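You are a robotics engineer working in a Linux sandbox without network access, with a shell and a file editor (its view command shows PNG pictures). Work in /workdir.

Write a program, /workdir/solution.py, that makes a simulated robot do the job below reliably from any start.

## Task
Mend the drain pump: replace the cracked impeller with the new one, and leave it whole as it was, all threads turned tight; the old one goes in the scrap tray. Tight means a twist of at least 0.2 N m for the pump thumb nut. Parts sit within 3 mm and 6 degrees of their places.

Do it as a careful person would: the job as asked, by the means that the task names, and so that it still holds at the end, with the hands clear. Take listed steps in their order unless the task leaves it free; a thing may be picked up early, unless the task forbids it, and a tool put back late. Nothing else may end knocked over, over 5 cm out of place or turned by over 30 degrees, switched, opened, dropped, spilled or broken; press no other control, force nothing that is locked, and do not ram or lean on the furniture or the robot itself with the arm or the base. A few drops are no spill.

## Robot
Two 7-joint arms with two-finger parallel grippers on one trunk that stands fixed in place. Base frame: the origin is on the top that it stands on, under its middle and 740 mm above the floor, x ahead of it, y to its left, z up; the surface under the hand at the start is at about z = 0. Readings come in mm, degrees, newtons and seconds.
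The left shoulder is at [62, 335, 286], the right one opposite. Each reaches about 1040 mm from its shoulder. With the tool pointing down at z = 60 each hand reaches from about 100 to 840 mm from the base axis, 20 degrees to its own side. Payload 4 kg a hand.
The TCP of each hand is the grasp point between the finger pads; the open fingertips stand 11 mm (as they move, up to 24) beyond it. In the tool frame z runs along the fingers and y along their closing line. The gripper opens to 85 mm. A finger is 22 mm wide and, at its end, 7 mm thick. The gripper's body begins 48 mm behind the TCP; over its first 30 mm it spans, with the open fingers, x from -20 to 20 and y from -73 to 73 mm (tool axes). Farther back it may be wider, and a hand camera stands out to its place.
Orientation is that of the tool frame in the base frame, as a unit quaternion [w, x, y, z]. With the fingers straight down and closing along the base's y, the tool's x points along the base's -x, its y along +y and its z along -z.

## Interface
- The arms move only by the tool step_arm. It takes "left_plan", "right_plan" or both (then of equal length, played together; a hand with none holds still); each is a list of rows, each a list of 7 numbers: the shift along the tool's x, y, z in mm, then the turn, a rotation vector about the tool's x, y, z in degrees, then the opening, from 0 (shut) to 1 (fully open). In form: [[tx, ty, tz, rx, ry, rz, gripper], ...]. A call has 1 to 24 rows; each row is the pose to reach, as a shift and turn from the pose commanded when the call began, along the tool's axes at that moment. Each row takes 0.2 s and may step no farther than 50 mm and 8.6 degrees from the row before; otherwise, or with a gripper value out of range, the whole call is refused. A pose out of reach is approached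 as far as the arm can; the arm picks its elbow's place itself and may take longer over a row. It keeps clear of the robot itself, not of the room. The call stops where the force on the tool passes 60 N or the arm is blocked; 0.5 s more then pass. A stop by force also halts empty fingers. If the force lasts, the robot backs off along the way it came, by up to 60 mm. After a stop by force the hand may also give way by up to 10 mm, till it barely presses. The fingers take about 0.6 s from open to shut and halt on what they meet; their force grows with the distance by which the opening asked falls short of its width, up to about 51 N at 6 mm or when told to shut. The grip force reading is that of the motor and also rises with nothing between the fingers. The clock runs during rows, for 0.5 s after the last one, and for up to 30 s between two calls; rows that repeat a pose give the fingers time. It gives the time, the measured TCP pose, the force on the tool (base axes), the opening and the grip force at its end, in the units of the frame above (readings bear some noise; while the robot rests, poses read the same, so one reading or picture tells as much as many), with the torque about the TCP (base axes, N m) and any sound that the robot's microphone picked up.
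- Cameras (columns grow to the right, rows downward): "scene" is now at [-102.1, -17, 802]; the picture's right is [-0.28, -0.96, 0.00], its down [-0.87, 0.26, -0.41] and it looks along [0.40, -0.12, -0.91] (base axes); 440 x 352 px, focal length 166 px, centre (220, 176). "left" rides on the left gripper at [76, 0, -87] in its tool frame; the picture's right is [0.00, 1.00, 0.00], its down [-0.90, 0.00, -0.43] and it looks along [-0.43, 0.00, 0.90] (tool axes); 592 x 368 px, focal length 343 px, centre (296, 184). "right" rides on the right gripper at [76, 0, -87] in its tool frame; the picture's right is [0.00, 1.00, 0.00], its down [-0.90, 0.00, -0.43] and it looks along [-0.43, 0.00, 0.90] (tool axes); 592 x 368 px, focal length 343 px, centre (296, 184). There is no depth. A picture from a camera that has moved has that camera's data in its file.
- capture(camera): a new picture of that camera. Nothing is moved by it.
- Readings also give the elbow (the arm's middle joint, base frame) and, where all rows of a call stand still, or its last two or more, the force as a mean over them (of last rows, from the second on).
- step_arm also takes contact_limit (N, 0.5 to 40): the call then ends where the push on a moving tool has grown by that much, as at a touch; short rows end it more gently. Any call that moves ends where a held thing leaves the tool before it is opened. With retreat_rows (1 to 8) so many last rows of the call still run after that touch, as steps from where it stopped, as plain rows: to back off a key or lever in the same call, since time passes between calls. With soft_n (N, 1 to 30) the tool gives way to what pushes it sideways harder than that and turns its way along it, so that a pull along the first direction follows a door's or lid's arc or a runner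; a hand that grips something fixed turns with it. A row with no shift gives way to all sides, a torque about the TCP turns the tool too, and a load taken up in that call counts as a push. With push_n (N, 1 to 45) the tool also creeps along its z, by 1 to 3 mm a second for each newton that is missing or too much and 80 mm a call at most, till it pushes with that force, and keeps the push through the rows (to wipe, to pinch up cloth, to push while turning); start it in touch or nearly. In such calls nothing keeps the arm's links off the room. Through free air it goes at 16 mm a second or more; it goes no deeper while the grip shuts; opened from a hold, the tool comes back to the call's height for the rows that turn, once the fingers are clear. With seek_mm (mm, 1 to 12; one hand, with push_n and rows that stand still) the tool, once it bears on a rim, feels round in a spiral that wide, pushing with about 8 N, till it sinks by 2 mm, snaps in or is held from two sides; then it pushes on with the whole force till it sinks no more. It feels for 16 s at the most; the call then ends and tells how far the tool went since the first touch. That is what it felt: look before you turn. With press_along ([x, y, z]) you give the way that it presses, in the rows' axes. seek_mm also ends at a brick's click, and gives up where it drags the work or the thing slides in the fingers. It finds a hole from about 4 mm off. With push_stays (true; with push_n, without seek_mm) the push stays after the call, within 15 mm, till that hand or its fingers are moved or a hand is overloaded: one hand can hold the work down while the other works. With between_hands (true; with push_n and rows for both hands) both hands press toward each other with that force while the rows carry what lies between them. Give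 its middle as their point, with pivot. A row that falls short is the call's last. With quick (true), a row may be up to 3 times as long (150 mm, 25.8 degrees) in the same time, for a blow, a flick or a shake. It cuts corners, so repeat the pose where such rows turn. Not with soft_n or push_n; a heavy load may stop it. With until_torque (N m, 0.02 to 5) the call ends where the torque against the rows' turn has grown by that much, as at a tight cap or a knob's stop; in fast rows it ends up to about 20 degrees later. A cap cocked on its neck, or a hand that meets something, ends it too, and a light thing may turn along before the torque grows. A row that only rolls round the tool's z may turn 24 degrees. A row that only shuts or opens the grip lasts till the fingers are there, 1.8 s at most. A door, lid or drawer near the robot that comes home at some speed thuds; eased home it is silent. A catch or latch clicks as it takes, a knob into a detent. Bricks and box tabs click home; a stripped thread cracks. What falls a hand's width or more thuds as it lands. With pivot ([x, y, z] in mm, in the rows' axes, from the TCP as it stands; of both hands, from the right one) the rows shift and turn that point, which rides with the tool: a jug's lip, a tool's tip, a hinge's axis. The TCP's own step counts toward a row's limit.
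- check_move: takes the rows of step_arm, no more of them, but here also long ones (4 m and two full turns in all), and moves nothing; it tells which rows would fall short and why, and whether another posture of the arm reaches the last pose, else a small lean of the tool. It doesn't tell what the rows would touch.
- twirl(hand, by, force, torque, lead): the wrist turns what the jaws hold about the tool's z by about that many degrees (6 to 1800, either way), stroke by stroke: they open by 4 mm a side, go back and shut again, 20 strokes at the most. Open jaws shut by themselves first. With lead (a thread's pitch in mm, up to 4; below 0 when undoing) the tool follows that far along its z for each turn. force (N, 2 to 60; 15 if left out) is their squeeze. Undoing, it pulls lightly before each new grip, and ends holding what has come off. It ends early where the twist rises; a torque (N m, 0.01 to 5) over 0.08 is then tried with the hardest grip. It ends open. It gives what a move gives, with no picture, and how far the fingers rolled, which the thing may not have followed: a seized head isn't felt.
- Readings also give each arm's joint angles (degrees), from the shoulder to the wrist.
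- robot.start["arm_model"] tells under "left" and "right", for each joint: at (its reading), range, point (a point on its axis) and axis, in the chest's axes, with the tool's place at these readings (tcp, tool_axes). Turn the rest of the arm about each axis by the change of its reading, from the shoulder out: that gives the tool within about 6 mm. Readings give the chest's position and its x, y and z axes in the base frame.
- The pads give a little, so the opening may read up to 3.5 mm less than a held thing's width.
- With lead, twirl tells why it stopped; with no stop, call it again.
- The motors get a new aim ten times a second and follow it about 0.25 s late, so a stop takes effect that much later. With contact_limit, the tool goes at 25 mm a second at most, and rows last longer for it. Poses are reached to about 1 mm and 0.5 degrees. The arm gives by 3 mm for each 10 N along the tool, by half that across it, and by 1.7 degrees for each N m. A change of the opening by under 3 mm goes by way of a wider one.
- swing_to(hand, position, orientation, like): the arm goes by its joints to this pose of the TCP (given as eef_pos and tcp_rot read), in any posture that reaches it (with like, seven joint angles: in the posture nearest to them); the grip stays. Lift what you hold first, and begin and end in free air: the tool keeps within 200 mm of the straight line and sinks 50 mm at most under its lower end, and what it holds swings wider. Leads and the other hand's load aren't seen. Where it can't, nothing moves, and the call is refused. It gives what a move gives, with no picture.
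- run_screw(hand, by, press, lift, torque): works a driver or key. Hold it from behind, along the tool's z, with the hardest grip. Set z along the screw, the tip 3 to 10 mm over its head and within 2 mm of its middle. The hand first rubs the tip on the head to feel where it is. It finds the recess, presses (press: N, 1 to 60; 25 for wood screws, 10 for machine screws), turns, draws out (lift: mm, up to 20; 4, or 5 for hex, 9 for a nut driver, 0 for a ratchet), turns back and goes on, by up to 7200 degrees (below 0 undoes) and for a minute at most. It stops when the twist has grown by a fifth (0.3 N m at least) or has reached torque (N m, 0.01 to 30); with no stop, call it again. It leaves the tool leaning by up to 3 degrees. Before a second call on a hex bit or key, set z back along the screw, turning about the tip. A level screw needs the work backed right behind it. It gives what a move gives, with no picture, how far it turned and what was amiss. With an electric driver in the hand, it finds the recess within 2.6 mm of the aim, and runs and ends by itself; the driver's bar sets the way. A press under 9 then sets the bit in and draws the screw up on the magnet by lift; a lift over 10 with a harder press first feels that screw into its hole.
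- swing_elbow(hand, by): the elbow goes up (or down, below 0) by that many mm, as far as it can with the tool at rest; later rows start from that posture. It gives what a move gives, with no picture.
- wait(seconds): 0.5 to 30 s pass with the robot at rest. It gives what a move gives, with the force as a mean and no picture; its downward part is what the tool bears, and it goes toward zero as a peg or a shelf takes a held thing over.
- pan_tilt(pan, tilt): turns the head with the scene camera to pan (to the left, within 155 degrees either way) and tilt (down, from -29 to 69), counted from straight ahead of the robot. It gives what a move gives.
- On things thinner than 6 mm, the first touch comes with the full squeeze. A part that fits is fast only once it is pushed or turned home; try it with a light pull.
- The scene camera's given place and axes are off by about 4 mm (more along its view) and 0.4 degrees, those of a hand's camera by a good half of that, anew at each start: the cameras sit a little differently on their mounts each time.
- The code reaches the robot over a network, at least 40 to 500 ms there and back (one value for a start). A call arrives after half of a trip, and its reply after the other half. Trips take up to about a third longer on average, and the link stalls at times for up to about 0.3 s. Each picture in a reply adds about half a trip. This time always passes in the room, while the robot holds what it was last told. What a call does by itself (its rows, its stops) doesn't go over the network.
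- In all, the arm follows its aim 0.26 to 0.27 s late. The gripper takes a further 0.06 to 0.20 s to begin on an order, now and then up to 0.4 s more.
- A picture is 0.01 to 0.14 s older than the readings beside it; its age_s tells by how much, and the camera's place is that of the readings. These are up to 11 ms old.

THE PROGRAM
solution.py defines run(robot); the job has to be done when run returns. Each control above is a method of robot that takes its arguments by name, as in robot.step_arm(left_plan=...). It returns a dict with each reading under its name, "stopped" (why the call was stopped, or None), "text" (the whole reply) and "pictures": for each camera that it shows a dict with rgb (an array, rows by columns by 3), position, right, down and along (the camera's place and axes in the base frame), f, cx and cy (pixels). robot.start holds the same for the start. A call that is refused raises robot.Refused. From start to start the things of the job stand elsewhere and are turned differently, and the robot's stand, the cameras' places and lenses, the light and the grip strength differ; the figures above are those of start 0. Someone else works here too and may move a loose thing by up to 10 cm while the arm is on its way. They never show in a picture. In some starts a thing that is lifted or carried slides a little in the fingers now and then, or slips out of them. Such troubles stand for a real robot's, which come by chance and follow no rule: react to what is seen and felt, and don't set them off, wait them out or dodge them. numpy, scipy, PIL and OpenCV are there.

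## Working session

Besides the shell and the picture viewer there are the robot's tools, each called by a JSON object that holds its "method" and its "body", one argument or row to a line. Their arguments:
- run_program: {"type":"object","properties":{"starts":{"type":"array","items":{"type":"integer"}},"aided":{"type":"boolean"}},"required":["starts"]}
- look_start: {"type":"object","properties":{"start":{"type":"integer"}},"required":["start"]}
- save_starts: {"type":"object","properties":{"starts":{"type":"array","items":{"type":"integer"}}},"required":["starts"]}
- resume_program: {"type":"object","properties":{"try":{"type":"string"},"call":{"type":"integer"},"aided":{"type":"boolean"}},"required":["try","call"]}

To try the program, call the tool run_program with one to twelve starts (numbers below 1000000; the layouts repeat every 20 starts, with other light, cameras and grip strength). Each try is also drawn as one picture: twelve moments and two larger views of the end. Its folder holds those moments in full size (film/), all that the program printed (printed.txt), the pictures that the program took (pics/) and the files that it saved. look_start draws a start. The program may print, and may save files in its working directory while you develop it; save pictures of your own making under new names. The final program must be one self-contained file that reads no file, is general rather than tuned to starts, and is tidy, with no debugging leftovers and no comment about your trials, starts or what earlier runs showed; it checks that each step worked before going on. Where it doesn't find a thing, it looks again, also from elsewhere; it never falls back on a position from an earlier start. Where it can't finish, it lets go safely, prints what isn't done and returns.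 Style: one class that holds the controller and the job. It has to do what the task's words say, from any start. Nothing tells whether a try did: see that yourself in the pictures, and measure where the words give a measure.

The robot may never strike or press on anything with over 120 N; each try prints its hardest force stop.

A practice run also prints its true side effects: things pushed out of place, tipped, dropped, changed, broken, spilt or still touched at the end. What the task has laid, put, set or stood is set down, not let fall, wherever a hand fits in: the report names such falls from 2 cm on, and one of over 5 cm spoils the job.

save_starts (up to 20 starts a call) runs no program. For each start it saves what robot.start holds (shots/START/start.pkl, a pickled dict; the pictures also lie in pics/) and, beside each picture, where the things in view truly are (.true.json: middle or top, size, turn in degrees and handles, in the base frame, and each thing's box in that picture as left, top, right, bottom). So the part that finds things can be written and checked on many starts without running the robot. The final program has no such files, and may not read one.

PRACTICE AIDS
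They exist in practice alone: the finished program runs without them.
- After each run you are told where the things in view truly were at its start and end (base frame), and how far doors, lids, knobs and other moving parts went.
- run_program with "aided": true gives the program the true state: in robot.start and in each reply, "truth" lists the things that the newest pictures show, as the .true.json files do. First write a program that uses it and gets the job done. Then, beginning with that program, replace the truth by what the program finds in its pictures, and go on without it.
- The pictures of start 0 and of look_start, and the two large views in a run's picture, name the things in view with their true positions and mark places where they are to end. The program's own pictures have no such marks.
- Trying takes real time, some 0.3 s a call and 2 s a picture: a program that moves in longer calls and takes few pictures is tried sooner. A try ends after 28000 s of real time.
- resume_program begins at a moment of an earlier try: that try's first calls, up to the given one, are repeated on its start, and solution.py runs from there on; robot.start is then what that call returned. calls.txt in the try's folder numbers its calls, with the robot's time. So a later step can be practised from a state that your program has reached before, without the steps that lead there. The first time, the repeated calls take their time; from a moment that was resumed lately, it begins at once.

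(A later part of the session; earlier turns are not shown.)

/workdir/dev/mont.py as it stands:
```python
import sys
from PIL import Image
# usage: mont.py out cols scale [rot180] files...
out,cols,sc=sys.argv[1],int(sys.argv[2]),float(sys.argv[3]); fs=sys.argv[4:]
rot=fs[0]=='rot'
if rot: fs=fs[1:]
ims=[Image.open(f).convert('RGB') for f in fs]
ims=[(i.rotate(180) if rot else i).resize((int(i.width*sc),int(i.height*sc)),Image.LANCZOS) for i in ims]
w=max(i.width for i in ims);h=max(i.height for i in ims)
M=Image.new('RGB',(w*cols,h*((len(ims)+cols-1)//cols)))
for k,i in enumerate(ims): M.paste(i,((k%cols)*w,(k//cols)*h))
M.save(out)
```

```bash
cd /workdir; grep -v "spot pump\|^ *[0-9.]* *> \|swing_" runs/021_start4/log.txt | cut -c1-235 | head -130; python dev/mont.py /tmp/a.jpg 4 0.4 $(ls runs/021_start4/fit_*examine* | head -16)
```

```text
 445.3  DROP first nut (330, 60) 0
 445.3  STEP () #284
 451.3    lower short -2.5 (306.0 -125.6 100.0 y120.3 l0.3)
 452.3    pic 1 spot first nut 0.87 met 0.87 of 1 [] (303.4 -123.9 0.0 y-149.9 l0.0) TRUE [303.0, -124.0] z0.0 yaw 66.0 tilt 0 0.1s
 454.9    lower short 1.1 (301.4 -123.1 61.1 y120.0 l0.1)
 454.9    pic 2 spot first nut 0.00 met 0.01 of 1 [] (303.4 -123.9 0.0 y-149.9 l0.0) TRUE [312.0, -24.0] z-8.0 yaw 97.0 tilt 68 0.1s
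 459.0      pic 3 spot first nut 0.82 met 0.82 of 3 [0.53 0.06] (255.0 -10.5 0.0 y-0.0 l0.0) TRUE [255.0, -11.0] z0.0 yaw 29.0 tilt 0 0.2s
 463.8    lower short -1.4 (253.5 -7.0 101.1 y119.8 l0.1)
 464.9    pic 4 spot first nut 0.92 met 0.92 of 4 [0.92 0.38 0.25] (255.1 -10.9 0.0 y-0.0 l0.0) TRUE [255.0, -11.0] z0.0 yaw 29.0 tilt 0 0.3s
 467.8    pic 5 spot first nut 0.86 met 0.86 of 3 [0.85 0.27] (255.0 -10.5 0.0 y-0.0 l0.0) TRUE [255.0, -11.0] z0.0 yaw 29.0 tilt 0 0.2s
 472.8    lower short -1.4 (255.9 -10.4 31.1 y120.3 l0.3)
 474.0    pic 6 hold 0 first nut  met 0.63 of 1 [] [-0.12 -0.03 31.1 ] (255.8 -10.2 -0.0 y-0.0 l0.0) TRUE [256.0, -10.0] z0.0 yaw 29.0 tilt 0 0.0s
 477.9  #311 step_arm {} [331.9, 57.8, 160.6] F [1.2, -0.5, 0.3] T 0.0 gap 50.5 q [59, 21, 19, 111, -9, 49, 24] elb [144, 199, 674] ['heard: thud']
 479.9  STEP () #312
 490.6      pic 9 examine first nut True met 0.74 of 16 [0.71 0.7  0.69 0.65] (290.8 -18.4 0.0 y-70.1 l0.0) lean 0 TRUE [294.0, -18.0] z0.0 yaw -23.0 tilt 180 1.0s
 490.6  !!!! first nut True
 490.6  DROP new impeller (300, 120) 0
 490.6  STEP () #319
 517.8    mount [ 1.99 -1.76  5.23  0.25 -0.14 -0.23] bias [-0.84  1.06  0.  ] met 0.70 (149.4 -119.2 0.0 y-60.0 l0.0) TRUE [150.0, -119.0] z0.0 yaw -60.0 tilt 0
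 526.1    pic 16 spot new impeller 0.75 met 0.75 of 3 [0.75 0.57] (160.7 36.6 0.0 y62.8 l0.0) TRUE [161.0, 37.0] z0.0 yaw 153.0 tilt 0 0.2s
 534.8    pic 17 spot new impeller 0.66 met 0.66 of 3 [0.61 0.47] (160.8 36.8 0.0 y62.7 l0.0) TRUE [161.0, 37.0] z0.0 yaw 153.0 tilt 0 0.3s
 539.8    lower short 1.1 (160.6 37.0 30.6 y-72.2 l0.2)
 541.0    pic 18 hold 2 new impeller  met 0.60 of 4 [0.59 0.56 0.53] [ 0.    0.21 30.41] (160.7 37.2 0.4 y62.6 l0.2) TRUE [161.0, 37.0] z0.0 yaw 153.0 tilt 0 0.2s
 545.7  #352 step_arm {} [301.6, 118.6, 160.7] F [0.8, 0.4, 0.1] T 0.0 gap 50.0 q [40, 40, -37, 85, 25, 63, 26] elb [272, -162, 610] ['heard: thud']
 547.8  STEP () #353
 559.4      pic 21 examine new impeller True met 0.73 of 8 [0.73 0.73 0.66 0.64] (265.6 100.6 0.0 y63.4 l0.0) lean 0 TRUE [266.0, 100.0] z0.0 yaw 154.0 tilt 0 2.6s
 559.4  !!!! new impeller True
 559.4  DROP second nut (300, 0) 0
 559.4  STEP () #360
 568.6    pic 22 spot second nut 0.36 met 0.36 of 4 [0.35 0.22 0.04] (314.4 -32.7 0.0 y-0.0 l0.0) TRUE [315.0, -34.0] z-3.0 yaw -31.0 tilt 90 0.2s
 577.6    pic 23 spot second nut 0.00 met 0.34 of 3 [0.32 0.29] (314.4 -32.7 0.0 y-0.0 l0.0) TRUE [315.0, -34.0] z-3.0 yaw -31.0 tilt 90 0.2s
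 583.5      pic 24 spot second nut 0.62 met 0.62 of 4 [0.47 0.47 0.46] (295.6 -17.9 0.0 y-0.0 l0.0) TRUE [294.0, -18.0] z0.0 yaw -23.0 tilt 180 0.2s
 589.3    pic 25 spot second nut 0.46 met 0.46 of 3 [0.41 0.4 ] (296.7 -15.1 0.0 y-0.0 l0.0) TRUE [294.0, -18.0] z0.0 yaw -23.0 tilt 180 0.2s
 592.1    pic 26 spot second nut 0.00 met 0.32 of 3 [0.27 0.26] (296.7 -15.1 0.0 y-0.0 l0.0) TRUE [294.0, -18.0] z0.0 yaw -23.0 tilt 180 0.2s
 596.6      pic 27 spot second nut 0.66 met 0.66 of 4 [0.65 0.54 0.43] (295.0 -17.0 0.0 y-0.0 l0.0) TRUE [294.0, -18.0] z0.0 yaw -23.0 tilt 180 0.2s
 602.4    pic 28 spot second nut 0.45 met 0.45 of 3 [0.45 0.39] (296.2 -14.8 0.0 y-0.0 l0.0) TRUE [294.0, -18.0] z0.0 yaw -23.0 tilt 180 0.2s
 605.2    pic 29 spot second nut 0.38 met 0.38 of 2 [0.27] (294.4 -19.1 0.0 y-0.0 l0.0) TRUE [294.0, -18.0] z0.0 yaw -23.0 tilt 180 0.1s
 607.9    #392 step_arm {'contact_limit': 5.0} [293.0, -19.5, 47.6] F [0.3, 0.6, 1.0] T 0.0 gap 39.7 q [35, 38, -25, 116, 29, 33, -20] elb [273, -188, 621] ["stopped in row 5 (right hand): the force on the tool changed by as much as wa
 609.4    lower short 15.1 (293.0 -19.5 47.6 y-119.6 l0.3)
 609.4  !!!! Trouble: the fingers met something on their way down round the second nut
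 614.8    lower short -1.6 (295.5 -17.4 100.9 y-120.2 l0.3)
 615.8    pic 30 spot second nut 0.47 met 0.47 of 3 [0.45 0.33] (296.9 -15.1 0.0 y-0.0 l0.0) TRUE [294.0, -18.0] z0.0 yaw -23.0 tilt 180 0.2s
 618.6    pic 31 spot second nut 0.37 met 0.37 of 2 [0.28] (294.3 -19.1 0.0 y-0.0 l0.0) TRUE [294.0, -18.0] z0.0 yaw -23.0 tilt 180 0.1s
 621.2    #403 step_arm {'contact_limit': 5.0} [294.7, -18.5, 47.7] F [0.5, 0.0, 0.9] T 0.01 gap 39.3 q [35, 38, -24, 116, 28, 32, -19] elb [272, -186, 619] ["stopped in row 5 (right hand): the force on the tool changed by as much as w
 622.9    lower short 15.2 (294.7 -18.5 47.7 y-120.1 l0.3)
 622.9  !!!! Trouble: the fingers met something on their way down round the second nut
 629.4    pic 32 spot second nut 0.46 met 0.46 of 3 [0.46 0.37] (296.8 -15.2 0.0 y-0.0 l0.0) TRUE [294.0, -18.0] z0.0 yaw -23.0 tilt 180 0.2s
 632.1    pic 33 spot second nut 0.37 met 0.37 of 2 [0.29] (294.4 -19.1 0.0 y-0.0 l0.0) TRUE [294.0, -18.0] z0.0 yaw -23.0 tilt 180 0.1s
 634.0    #413 step_arm {'contact_limit': 5.0} [294.3, -19.0, 47.5] F [0.3, 0.7, -0.1] T -0.04 gap 39.8 q [36, 37, -24, 116, 28, 32, -19] elb [267, -184, 621] ["stopped in row 5 (right hand): the force on the tool changed by as much as
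 635.6    lower short 15.0 (294.3 -19.0 47.5 y-119.7 l0.4)
 635.6  !!!! Trouble: the fingers met something on their way down round the second nut
 641.1    lower short -1.1 (294.2 -18.0 101.4 y-120.1 l0.1)
 642.1    pic 34 spot second nut 0.43 met 0.43 of 3 [0.41 0.35] (296.8 -15.0 0.0 y-0.0 l0.0) TRUE [294.0, -18.0] z0.0 yaw -23.0 tilt 180 0.2s
 644.9    pic 35 spot second nut 0.00 met 0.32 of 2 [0.3] (296.8 -15.0 0.0 y-0.0 l0.0) TRUE [294.0, -18.0] z0.0 yaw -23.0 tilt 180 0.1s
 648.9      pic 36 spot second nut 0.70 met 0.70 of 4 [0.68 0.48 0.44] (294.9 -16.9 0.0 y-0.0 l0.0) TRUE [294.0, -18.0] z0.0 yaw -23.0 tilt 180 0.2s
 653.7    lower short 2.0 (292.8 -15.3 104.5 y-119.9 l0.1)
 655.1    pic 37 spot second nut 0.41 met 0.41 of 3 [0.41 0.39] (296.0 -14.4 0.0 y-0.0 l0.0) TRUE [294.0, -18.0] z0.0 yaw -23.0 tilt 180 0.2s
 657.9    lower short -1.4 (296.5 -15.7 58.6 y-119.9 l0.1)
 657.9    pic 38 spot second nut 0.37 met 0.37 of 2 [0.25] (294.3 -19.1 0.0 y-0.0 l0.0) TRUE [294.0, -18.0] z0.0 yaw -23.0 tilt 180 0.1s
 660.6    #434 step_arm {'contact_limit': 5.0} [293.4, -17.6, 47.6] F [0.4, 0.0, 0.7] T 0.03 gap 39.2 q [36, 37, -24, 116, 27, 32, -19] elb [267, -186, 621] ["stopped in row 5 (right hand): the force on the tool changed by as much as w
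 662.1    lower short 15.1 (293.4 -17.6 47.6 y-119.9 l0.4)
 662.1  !!!! Trouble: the fingers met something on their way down round the second nut
 667.5    lower short 1.4 (295.3 -18.2 103.9 y-119.9 l0.3)
 668.5    pic 39 spot second nut 0.46 met 0.46 of 3 [0.45 0.37] (297.0 -15.0 0.0 y-0.0 l0.0) TRUE [294.0, -18.0] z0.0 yaw -23.0 tilt 180 0.2s
 671.3    pic 40 spot second nut 0.00 met 0.33 of 3 [0.26 0.25] (297.0 -15.0 0.0 y-0.0 l0.0) TRUE [294.0, -18.0] z0.0 yaw -23.0 tilt 180 0.2s
 676.6      pic 41 spot second nut 0.68 met 0.68 of 4 [0.67 0.47 0.42] (294.8 -17.0 0.0 y-0.0 l0.0) TRUE [294.0, -18.0] z0.0 yaw -23.0 tilt 180 0.3s
 681.1    lower short 1.6 (293.8 -17.6 104.1 y-120.0 l0.2)
 682.3    pic 42 spot second nut 0.43 met 0.43 of 3 [0.42 0.41] (296.1 -14.5 0.0 y-0.0 l0.0) TRUE [294.0, -18.0] z0.0 yaw -23.0 tilt 180 0.2s
 685.1    pic 43 spot second nut 0.37 met 0.37 of 2 [0.25] (294.4 -19.0 0.0 y-0.0 l0.0) TRUE [294.0, -18.0] z0.0 yaw -23.0 tilt 180 0.1s
 687.8    #456 step_arm {'contact_limit': 5.0} [294.1, -18.3, 47.5] F [-0.5, 0.7, 2.0] T -0.01 gap 39.8 q [36, 37, -24, 116, 28, 32, -20] elb [266, -186, 622] ["stopped in row 5 (right hand): the force on the tool changed by as much as
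 689.4    lower short 15.0 (294.1 -18.3 47.5 y-120.0 l0.3)
 689.4  !!!! Trouble: the fingers met something on their way down round the second nut
 689.4  STEP () #456
 692.0  DROP cracked impeller (330, -60) 0
 692.0  STEP () #458
 702.1    pic 44 fitted cracked impeller met 0.78 of 3 [0.78 0.58] (-0.1 -0.1 60.0 y0.1 l0.0) TRUE [149.0, -119.0] z60.0 yaw -60.0 tilt 0
 705.2    lower short 2.8 (147.6 -118.2 116.8 y74.8 l0.3)
 705.2    pic 45 fitted cracked impeller met 0.61 of 3 [0.6  0.44] (-0.2 -0.2 59.9 y-0.2 l0.0) TRUE [149.0, -119.0] z60.0 yaw -60.0 tilt 0
 711.7  !!!! Trouble: the fingers closed to 29.5 mm instead of holding the cracked impeller
 714.7    pic 46 fitted cracked impeller met 0.78 of 3 [0.77 0.58] (-0.1 -0.1 59.7 y0.9 l0.0) TRUE [149.0, -120.0] z60.0 yaw -59.0 tilt 0
 717.9    lower short 2.0 (149.5 -118.1 116.0 y75.5 l0.3)
 717.9    pic 47 fitted cracked impeller met 0.63 of 3 [0.63 0.46] (-0.2 -0.2 60.0 y1.0 l0.0) TRUE [149.0, -120.0] z60.0 yaw -59.0 tilt 0
 723.0    lower short -1.2 (149.5 -119.9 88.3 y75.5 l0.3)
 724.0    pic 48 hold 2 cracked impeller  met 0.55 of 4 [0.51 0.49 0.48] [ 0.   -0.09 27.34] (149.7 -120.0 61.2 y-59.1 l0.1) TRUE [150.0, -120.0] z60.0 yaw -59.0 tilt 1 0.2s
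 728.4  #487 step_arm {} [326.7, -61.4, 157.2] F [0.0, -0.2, -0.5] T -0.01 gap 50.3 q [56, 31, 1, 94, -1, 55, 50] elb [184, 152, 646] ['heard: thud']
 730.5  STEP () #488
 742.8      pic 51 examine cracked impeller True met 0.73 of 64 [0.73 0.71 0.58 0.53] (326.0 -2.5 22.9 y95.0 l50.6) lean 129 TRUE [322.0, -9.0] z-12.0 yaw 118.0 tilt 131 44.0s
 742.8    free place cracked impeller [333. -96.]
 742.8    plan cracked impeller None 0.7s
 742.8    plan cracked impeller None 1.2s
 742.8    plan cracked impeller None 1.3s
 742.8  !!!! Trouble: no hand can take the cracked impeller as it lies
 784.9      pic 54 examine cracked impeller True met 0.70 of 56 [0.63 0.61 0.57 0.57] (326.0 -2.5 22.3 y94.0 l50.3) lean 130 TRUE [322.0, -9.0] z-12.0 yaw 118.0 tilt 131 31.1s
 784.9    free place cracked impeller [333. -96.]
 784.9    plan cracked impeller None 0.7s
 784.9    plan cracked impeller None 1.2s
 784.9    plan cracked impeller None 1.3s
 784.9  !!!! Trouble: no hand can take the cracked impeller as it lies
 826.6      pic 57 examine cracked impeller True met 0.70 of 56 [0.62 0.6  0.55 0.54] (325.8 -2.5 22.8 y94.3 l50.5) lean 129 TRUE [322.0, -9.0] z-12.0 yaw 118.0 tilt 131 29.5s
 826.6    free place cracked impeller [333. -96.]
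 826.6    plan cracked impeller None 0.6s
 826.6    plan cracked impeller None 1.1s
 826.6    plan cracked impeller None 1.2s
 826.6  !!!! Trouble: no hand can take the cracked impeller as it lies
 868.4      pic 60 examine cracked impeller True met 0.74 of 56 [0.73 0.63 0.62 0.58] (326.0 -2.4 23.1 y93.8 l50.7) lean 129 TRUE [322.0, -9.0] z-12.0 yaw 118.0 tilt 131 31.3s
 868.4    free place cracked impeller [333. -96.]
 868.4    plan cracked impeller None 0.7s
 868.4    plan cracked impeller None 1.2s
 868.4    plan cracked impeller None 1.3s
 868.4  !!!! Trouble: no hand can take the cracked impeller as it lies
 910.4      pic 63 examine cracked impeller True met 0.64 of 56 [0.63 0.63 0.62 0.59] (325.4 -3.4 22.2 y93.9 l45.6) lean 134 TRUE [322.0, -9.0] z-12.0 yaw 118.0 tilt 131 31.7s
 910.4    free place cracked impeller [333. -96.]
 910.4    plan cracked impeller None 0.7s
 910.4    plan cracked impeller None 1.2s
 910.4    plan cracked impeller ('left', '(334.5 -7.4 38.4 y93.9 l29.4)', 'camz -0.12', 39.5, '(381.0 -246.0 20.0 y120.0 l90.0)') 1.3s
 947.0    lower short -1.3 (335.3 -7.1 87.1 y93.8 l29.6)
 955.0    pic 64 hold 0 cracked impeller  met 0.30 of 1 [] [-3.06  1.81 19.88] (325.2 -1.4 22.5 y93.3 l45.8) TRUE [323.0, -9.0] z-12.0 yaw 119.0 tilt 130 0.1s
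 966.3      pic 65 hold 2 cracked impeller  met 0.33 of 4 [0.28 0.27 0.27] [-3.05  0.96 24.84] (381.2 -249.5 23.6 y120.2 l89.9) TRUE [385.0, -256.0] z6.0 yaw -127.0 tilt 87 0.2s
 967.4      pic 66 hold 2 cracked impeller SWUNG met 0.45 of 4 [0.37 0.3  0.27] [-2.74  0.01 22.75] (382.0 -244.0 30.2 y117.6 l86.8) TRUE [386.0, -252.0] z11.0 yaw -124.0 tilt 87 0.2s
 973.3      lower short 1.6 (374.6 -233.9 36.4 y122.8 l41.6)
 991.1      pic 69 examine cracked impeller True met 0.92 of 24 [0.92 0.89 0.89 0.89] (409.9 -276.6 19.1 y-59.2 l1.2) lean 179 TRUE [410.0, -277.0] z0.0 yaw 156.0 tilt 180 8.3s
 991.1    free place cracked impeller [333. -96.]
 991.1    plan cracked impeller None 0.5s
 991.1    plan cracked impeller None 0.9s
 991.1    plan cracked impeller ('right', '(404.5 -267.3 34.1 y-59.2 l31.1)', 'camz -0.52', 39.5, '(378.0 -27.0 20.0 y150.0 l90.0)') 1.0s
1018.5    lower short -2.3 (404.1 -267.7 81.8 y-58.9 l30.8)
1026.8    pic 70 hold 0 cracked impeller  met 0.24 of 1 [] [-2.64 -0.21 18.97] (410.1 -277.0 19.3 y-58.4 l1.5) TRUE [411.0, -277.0] z0.0 yaw 156.0 tilt 179 0.0s
1045.1      pic 71 hold 2 cracked impeller  met 0.30 of 4 [0.29 0.26 0.25] [-2.64  0.28 20.59] (379.0 -28.8 27.5 y150.3 l89.8) TRUE [386.0, -33.0] z1.0 yaw 67.0 tilt 85 0.2s
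1049.6      lower short 2.4 (364.6 -17.9 31.0 y149.4 l59.8)
1072.1      pic 74 examine cracked impeller True met 0.63 of 56 [0.63 0.57 0.56 0.55] (392.2 -37.7 19.9 y-69.6 l41.5) lean 139 TRUE [397.0, -41.0] z-11.0 yaw 17.0 tilt 139 29.9s
```

View /tmp/a.jpg

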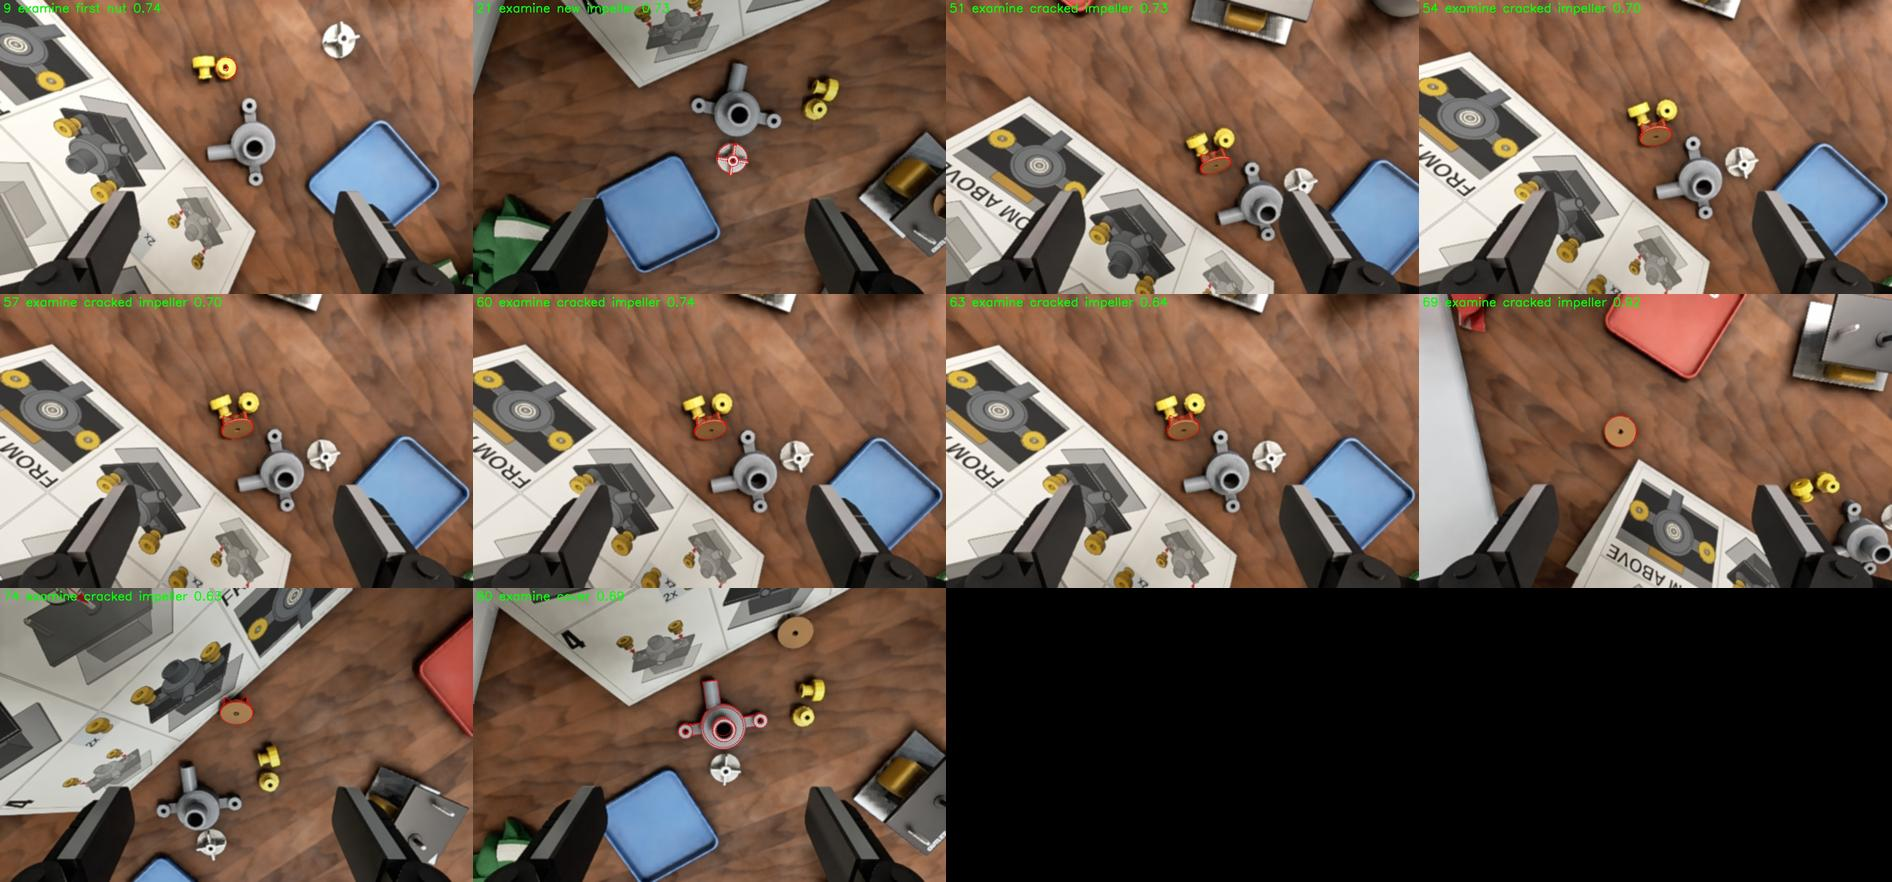

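```bash
cd /workdir; for r in 018_start2 019_start3 019_start4 019_start11; do echo == $r; grep "spot \(first\|second\|cover\|new\|scrap\)\|> find" runs/$r/log.txt | sed -E 's/ +/ /g; s/met ([0-9.]+) of.*\] \(/\1 (/; s/ 0.0 y.*TRUE/ T/; s/ z.*tilt/ tilt/; s/ [0-9.]+s$//; s/pic [0-9]+ spot//' | awk '{printf "%s |", $0; if (NR%3==0) print ""}'; echo; done; sed -n 1,12p runs/021_start4/calls.txt; ls runs/021_start4/pics | head -8; python dev/mont.py /tmp/a.jpg 3 1 runs/021_start4/fit_001* runs/021_start4/fit_002* runs/021_start4/fit_003*
```

```text
== 018_start2
 19.7 > find pump right #6 | 454.9 > find pump left #269 | 495.0  scrap tray True 0.46 (255.4 -211.2 T [255.0, -211.0] tilt 0 |
 501.0  scrap tray True 0.46 (254.7 -208.8 T [255.0, -211.0] tilt 0 | 520.5  new impeller True 0.82 (375.8 277.2 -0.4 y34.0 l0.0) TRUE [376.0, 277.0] tilt 0 | 529.0  new impeller True 0.75 (375.6 277.1 -0.6 y33.7 l0.0) TRUE [376.0, 277.0] tilt 0 |
 567.1  cover True 0.70 (129.2 168.7 -0.0 y-0.1 l0.0) TRUE [129.0, 153.0] tilt 0 | 570.0  cover True 0.69 (129.2 168.9 -0.0 y-0.2 l0.0) TRUE [129.0, 153.0] tilt 0 | 607.1  first nut True 0.91 (237.8 193.3 T [238.0, 193.0] tilt 0 |
 610.1  first nut True 0.81 (237.7 193.2 T [238.0, 193.0] tilt 0 | 827.4  second nut True 0.90 (360.1 -80.6 -0.0 y179.7 l0.0) TRUE [360.0, -80.0] tilt 0 | 830.4  second nut True 0.84 (359.9 -80.5 -0.0 y179.7 l0.0) TRUE [360.0, -80.0] tilt 0 |

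== 019_start3
 19.6 > find pump left #6 | 487.4  scrap tray True 0.64 (317.7 -279.6 T [316.0, -279.0] tilt 0 | 494.3  scrap tray True 0.69 (316.7 -276.8 T [316.0, -279.0] tilt 0 |
 512.6  new impeller True 0.65 (295.2 172.2 4.0 y9.2 l0.0) TRUE [295.0, 172.0] tilt 0 | 515.7  new impeller True 0.57 (295.2 172.4 4.0 y9.4 l0.0) TRUE [295.0, 172.0] tilt 0 | 547.5  cover True 0.52 (390.3 -30.1 T [384.0, -16.0] tilt 0 |
 554.1  cover True 0.54 (390.4 -30.2 T [384.0, -16.0] tilt 0 | 599.9  first nut True 0.78 (290.9 18.6 T [291.0, 19.0] tilt 0 | 602.9  first nut True 0.70 (290.9 18.6 T [291.0, 19.0] tilt 0 |
 800.9  second nut True 0.81 (354.3 -136.3 T [354.0, -136.0] tilt 0 | 803.9  second nut True 0.69 (354.5 -136.3 T [354.0, -136.0] tilt 0 |
== 019_start4
 18.1 > find pump left #6 | 467.0  scrap tray True 0.50 (249.2 -316.4 T [249.0, -317.0] tilt 0 | 472.8  scrap tray True 0.48 (249.1 -316.8 T [249.0, -317.0] tilt 0 |
 490.2  new impeller True 0.76 (160.5 37.1 T [161.0, 37.0] tilt 0 | 498.0  new impeller True 0.67 (107.6 109.1 T [108.0, 108.0] tilt 0 | 505.9  new impeller True 0.60 (107.9 108.6 T [108.0, 108.0] tilt 0 |
 537.2  cover True 0.67 (321.1 77.8 T [334.0, 70.0] tilt 0 | 541.1  cover True 0.68 (321.3 77.7 T [334.0, 70.0] tilt 0 | 582.4  first nut True 0.89 (303.3 -123.9 T [303.0, -124.0] tilt 0 |
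 585.1  first nut True 0.81 (303.4 -124.1 T [303.0, -124.0] tilt 0 | 779.9  second nut True 0.91 (254.9 -10.8 T [255.0, -11.0] tilt 0 | 782.6  second nut True 0.82 (254.9 -10.6 T [255.0, -11.0] tilt 0 |

== 019_start11
 19.1 > find pump left #6 | 447.1 > find pump right #291 | 483.9  scrap tray True 0.48 (344.0 -369.8 T [345.0, -369.0] tilt 0 |
 485.7  scrap tray True 0.50 (344.6 -368.8 T [345.0, -369.0] tilt 0 | 491.4  scrap tray True 0.39 (343.4 -369.4 T [345.0, -369.0] tilt 0 | 508.5  new impeller True 0.75 (281.7 85.3 T [282.0, 85.0] tilt 0 |
 511.5  new impeller True 0.67 (281.8 85.2 T [282.0, 85.0] tilt 0 | 543.8  cover True 0.68 (243.3 -21.3 T [236.0, -8.0] tilt 0 | 546.4  cover True 0.66 (243.3 -20.9 T [236.0, -8.0] tilt 0 |
 598.2  cover True 0.55 (245.0 -26.8 T [235.0, -38.0] tilt 0 | 601.9  cover True 0.69 (244.8 -26.8 T [235.0, -38.0] tilt 0 | 601.9  cover True 0.69 (244.8 -26.9 T [235.0, -38.0] tilt 0 |
 636.8  first nut True 0.92 (409.9 17.3 T [410.0, 17.0] tilt 0 | 639.5  first nut True 0.79 (410.0 17.1 T [410.0, 17.0] tilt 0 | 845.3  second nut True 0.88 (237.2 -157.4 T [237.0, -158.0] tilt 0 |
 848.0  second nut True 0.81 (237.3 -157.3 T [237.0, -158.0] tilt 0 |
1 1.2 s step_arm
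2 8.7 s swing_to
3 9.7 s step_arm
4 16.8 s swing_to
5 18.1 s pan_tilt
6 18.2 s capture
7 21.6 s swing_to
8 21.6 s capture
9 28.5 s step_arm
10 28.6 s capture
11 30.1 s step_arm
12 30.9 s step_arm
332_left.json
332_left.png
334_left.json
334_left.png
338_left.json
338_left.png
342_left.json
342_left.png
```

View /tmp/a.jpg

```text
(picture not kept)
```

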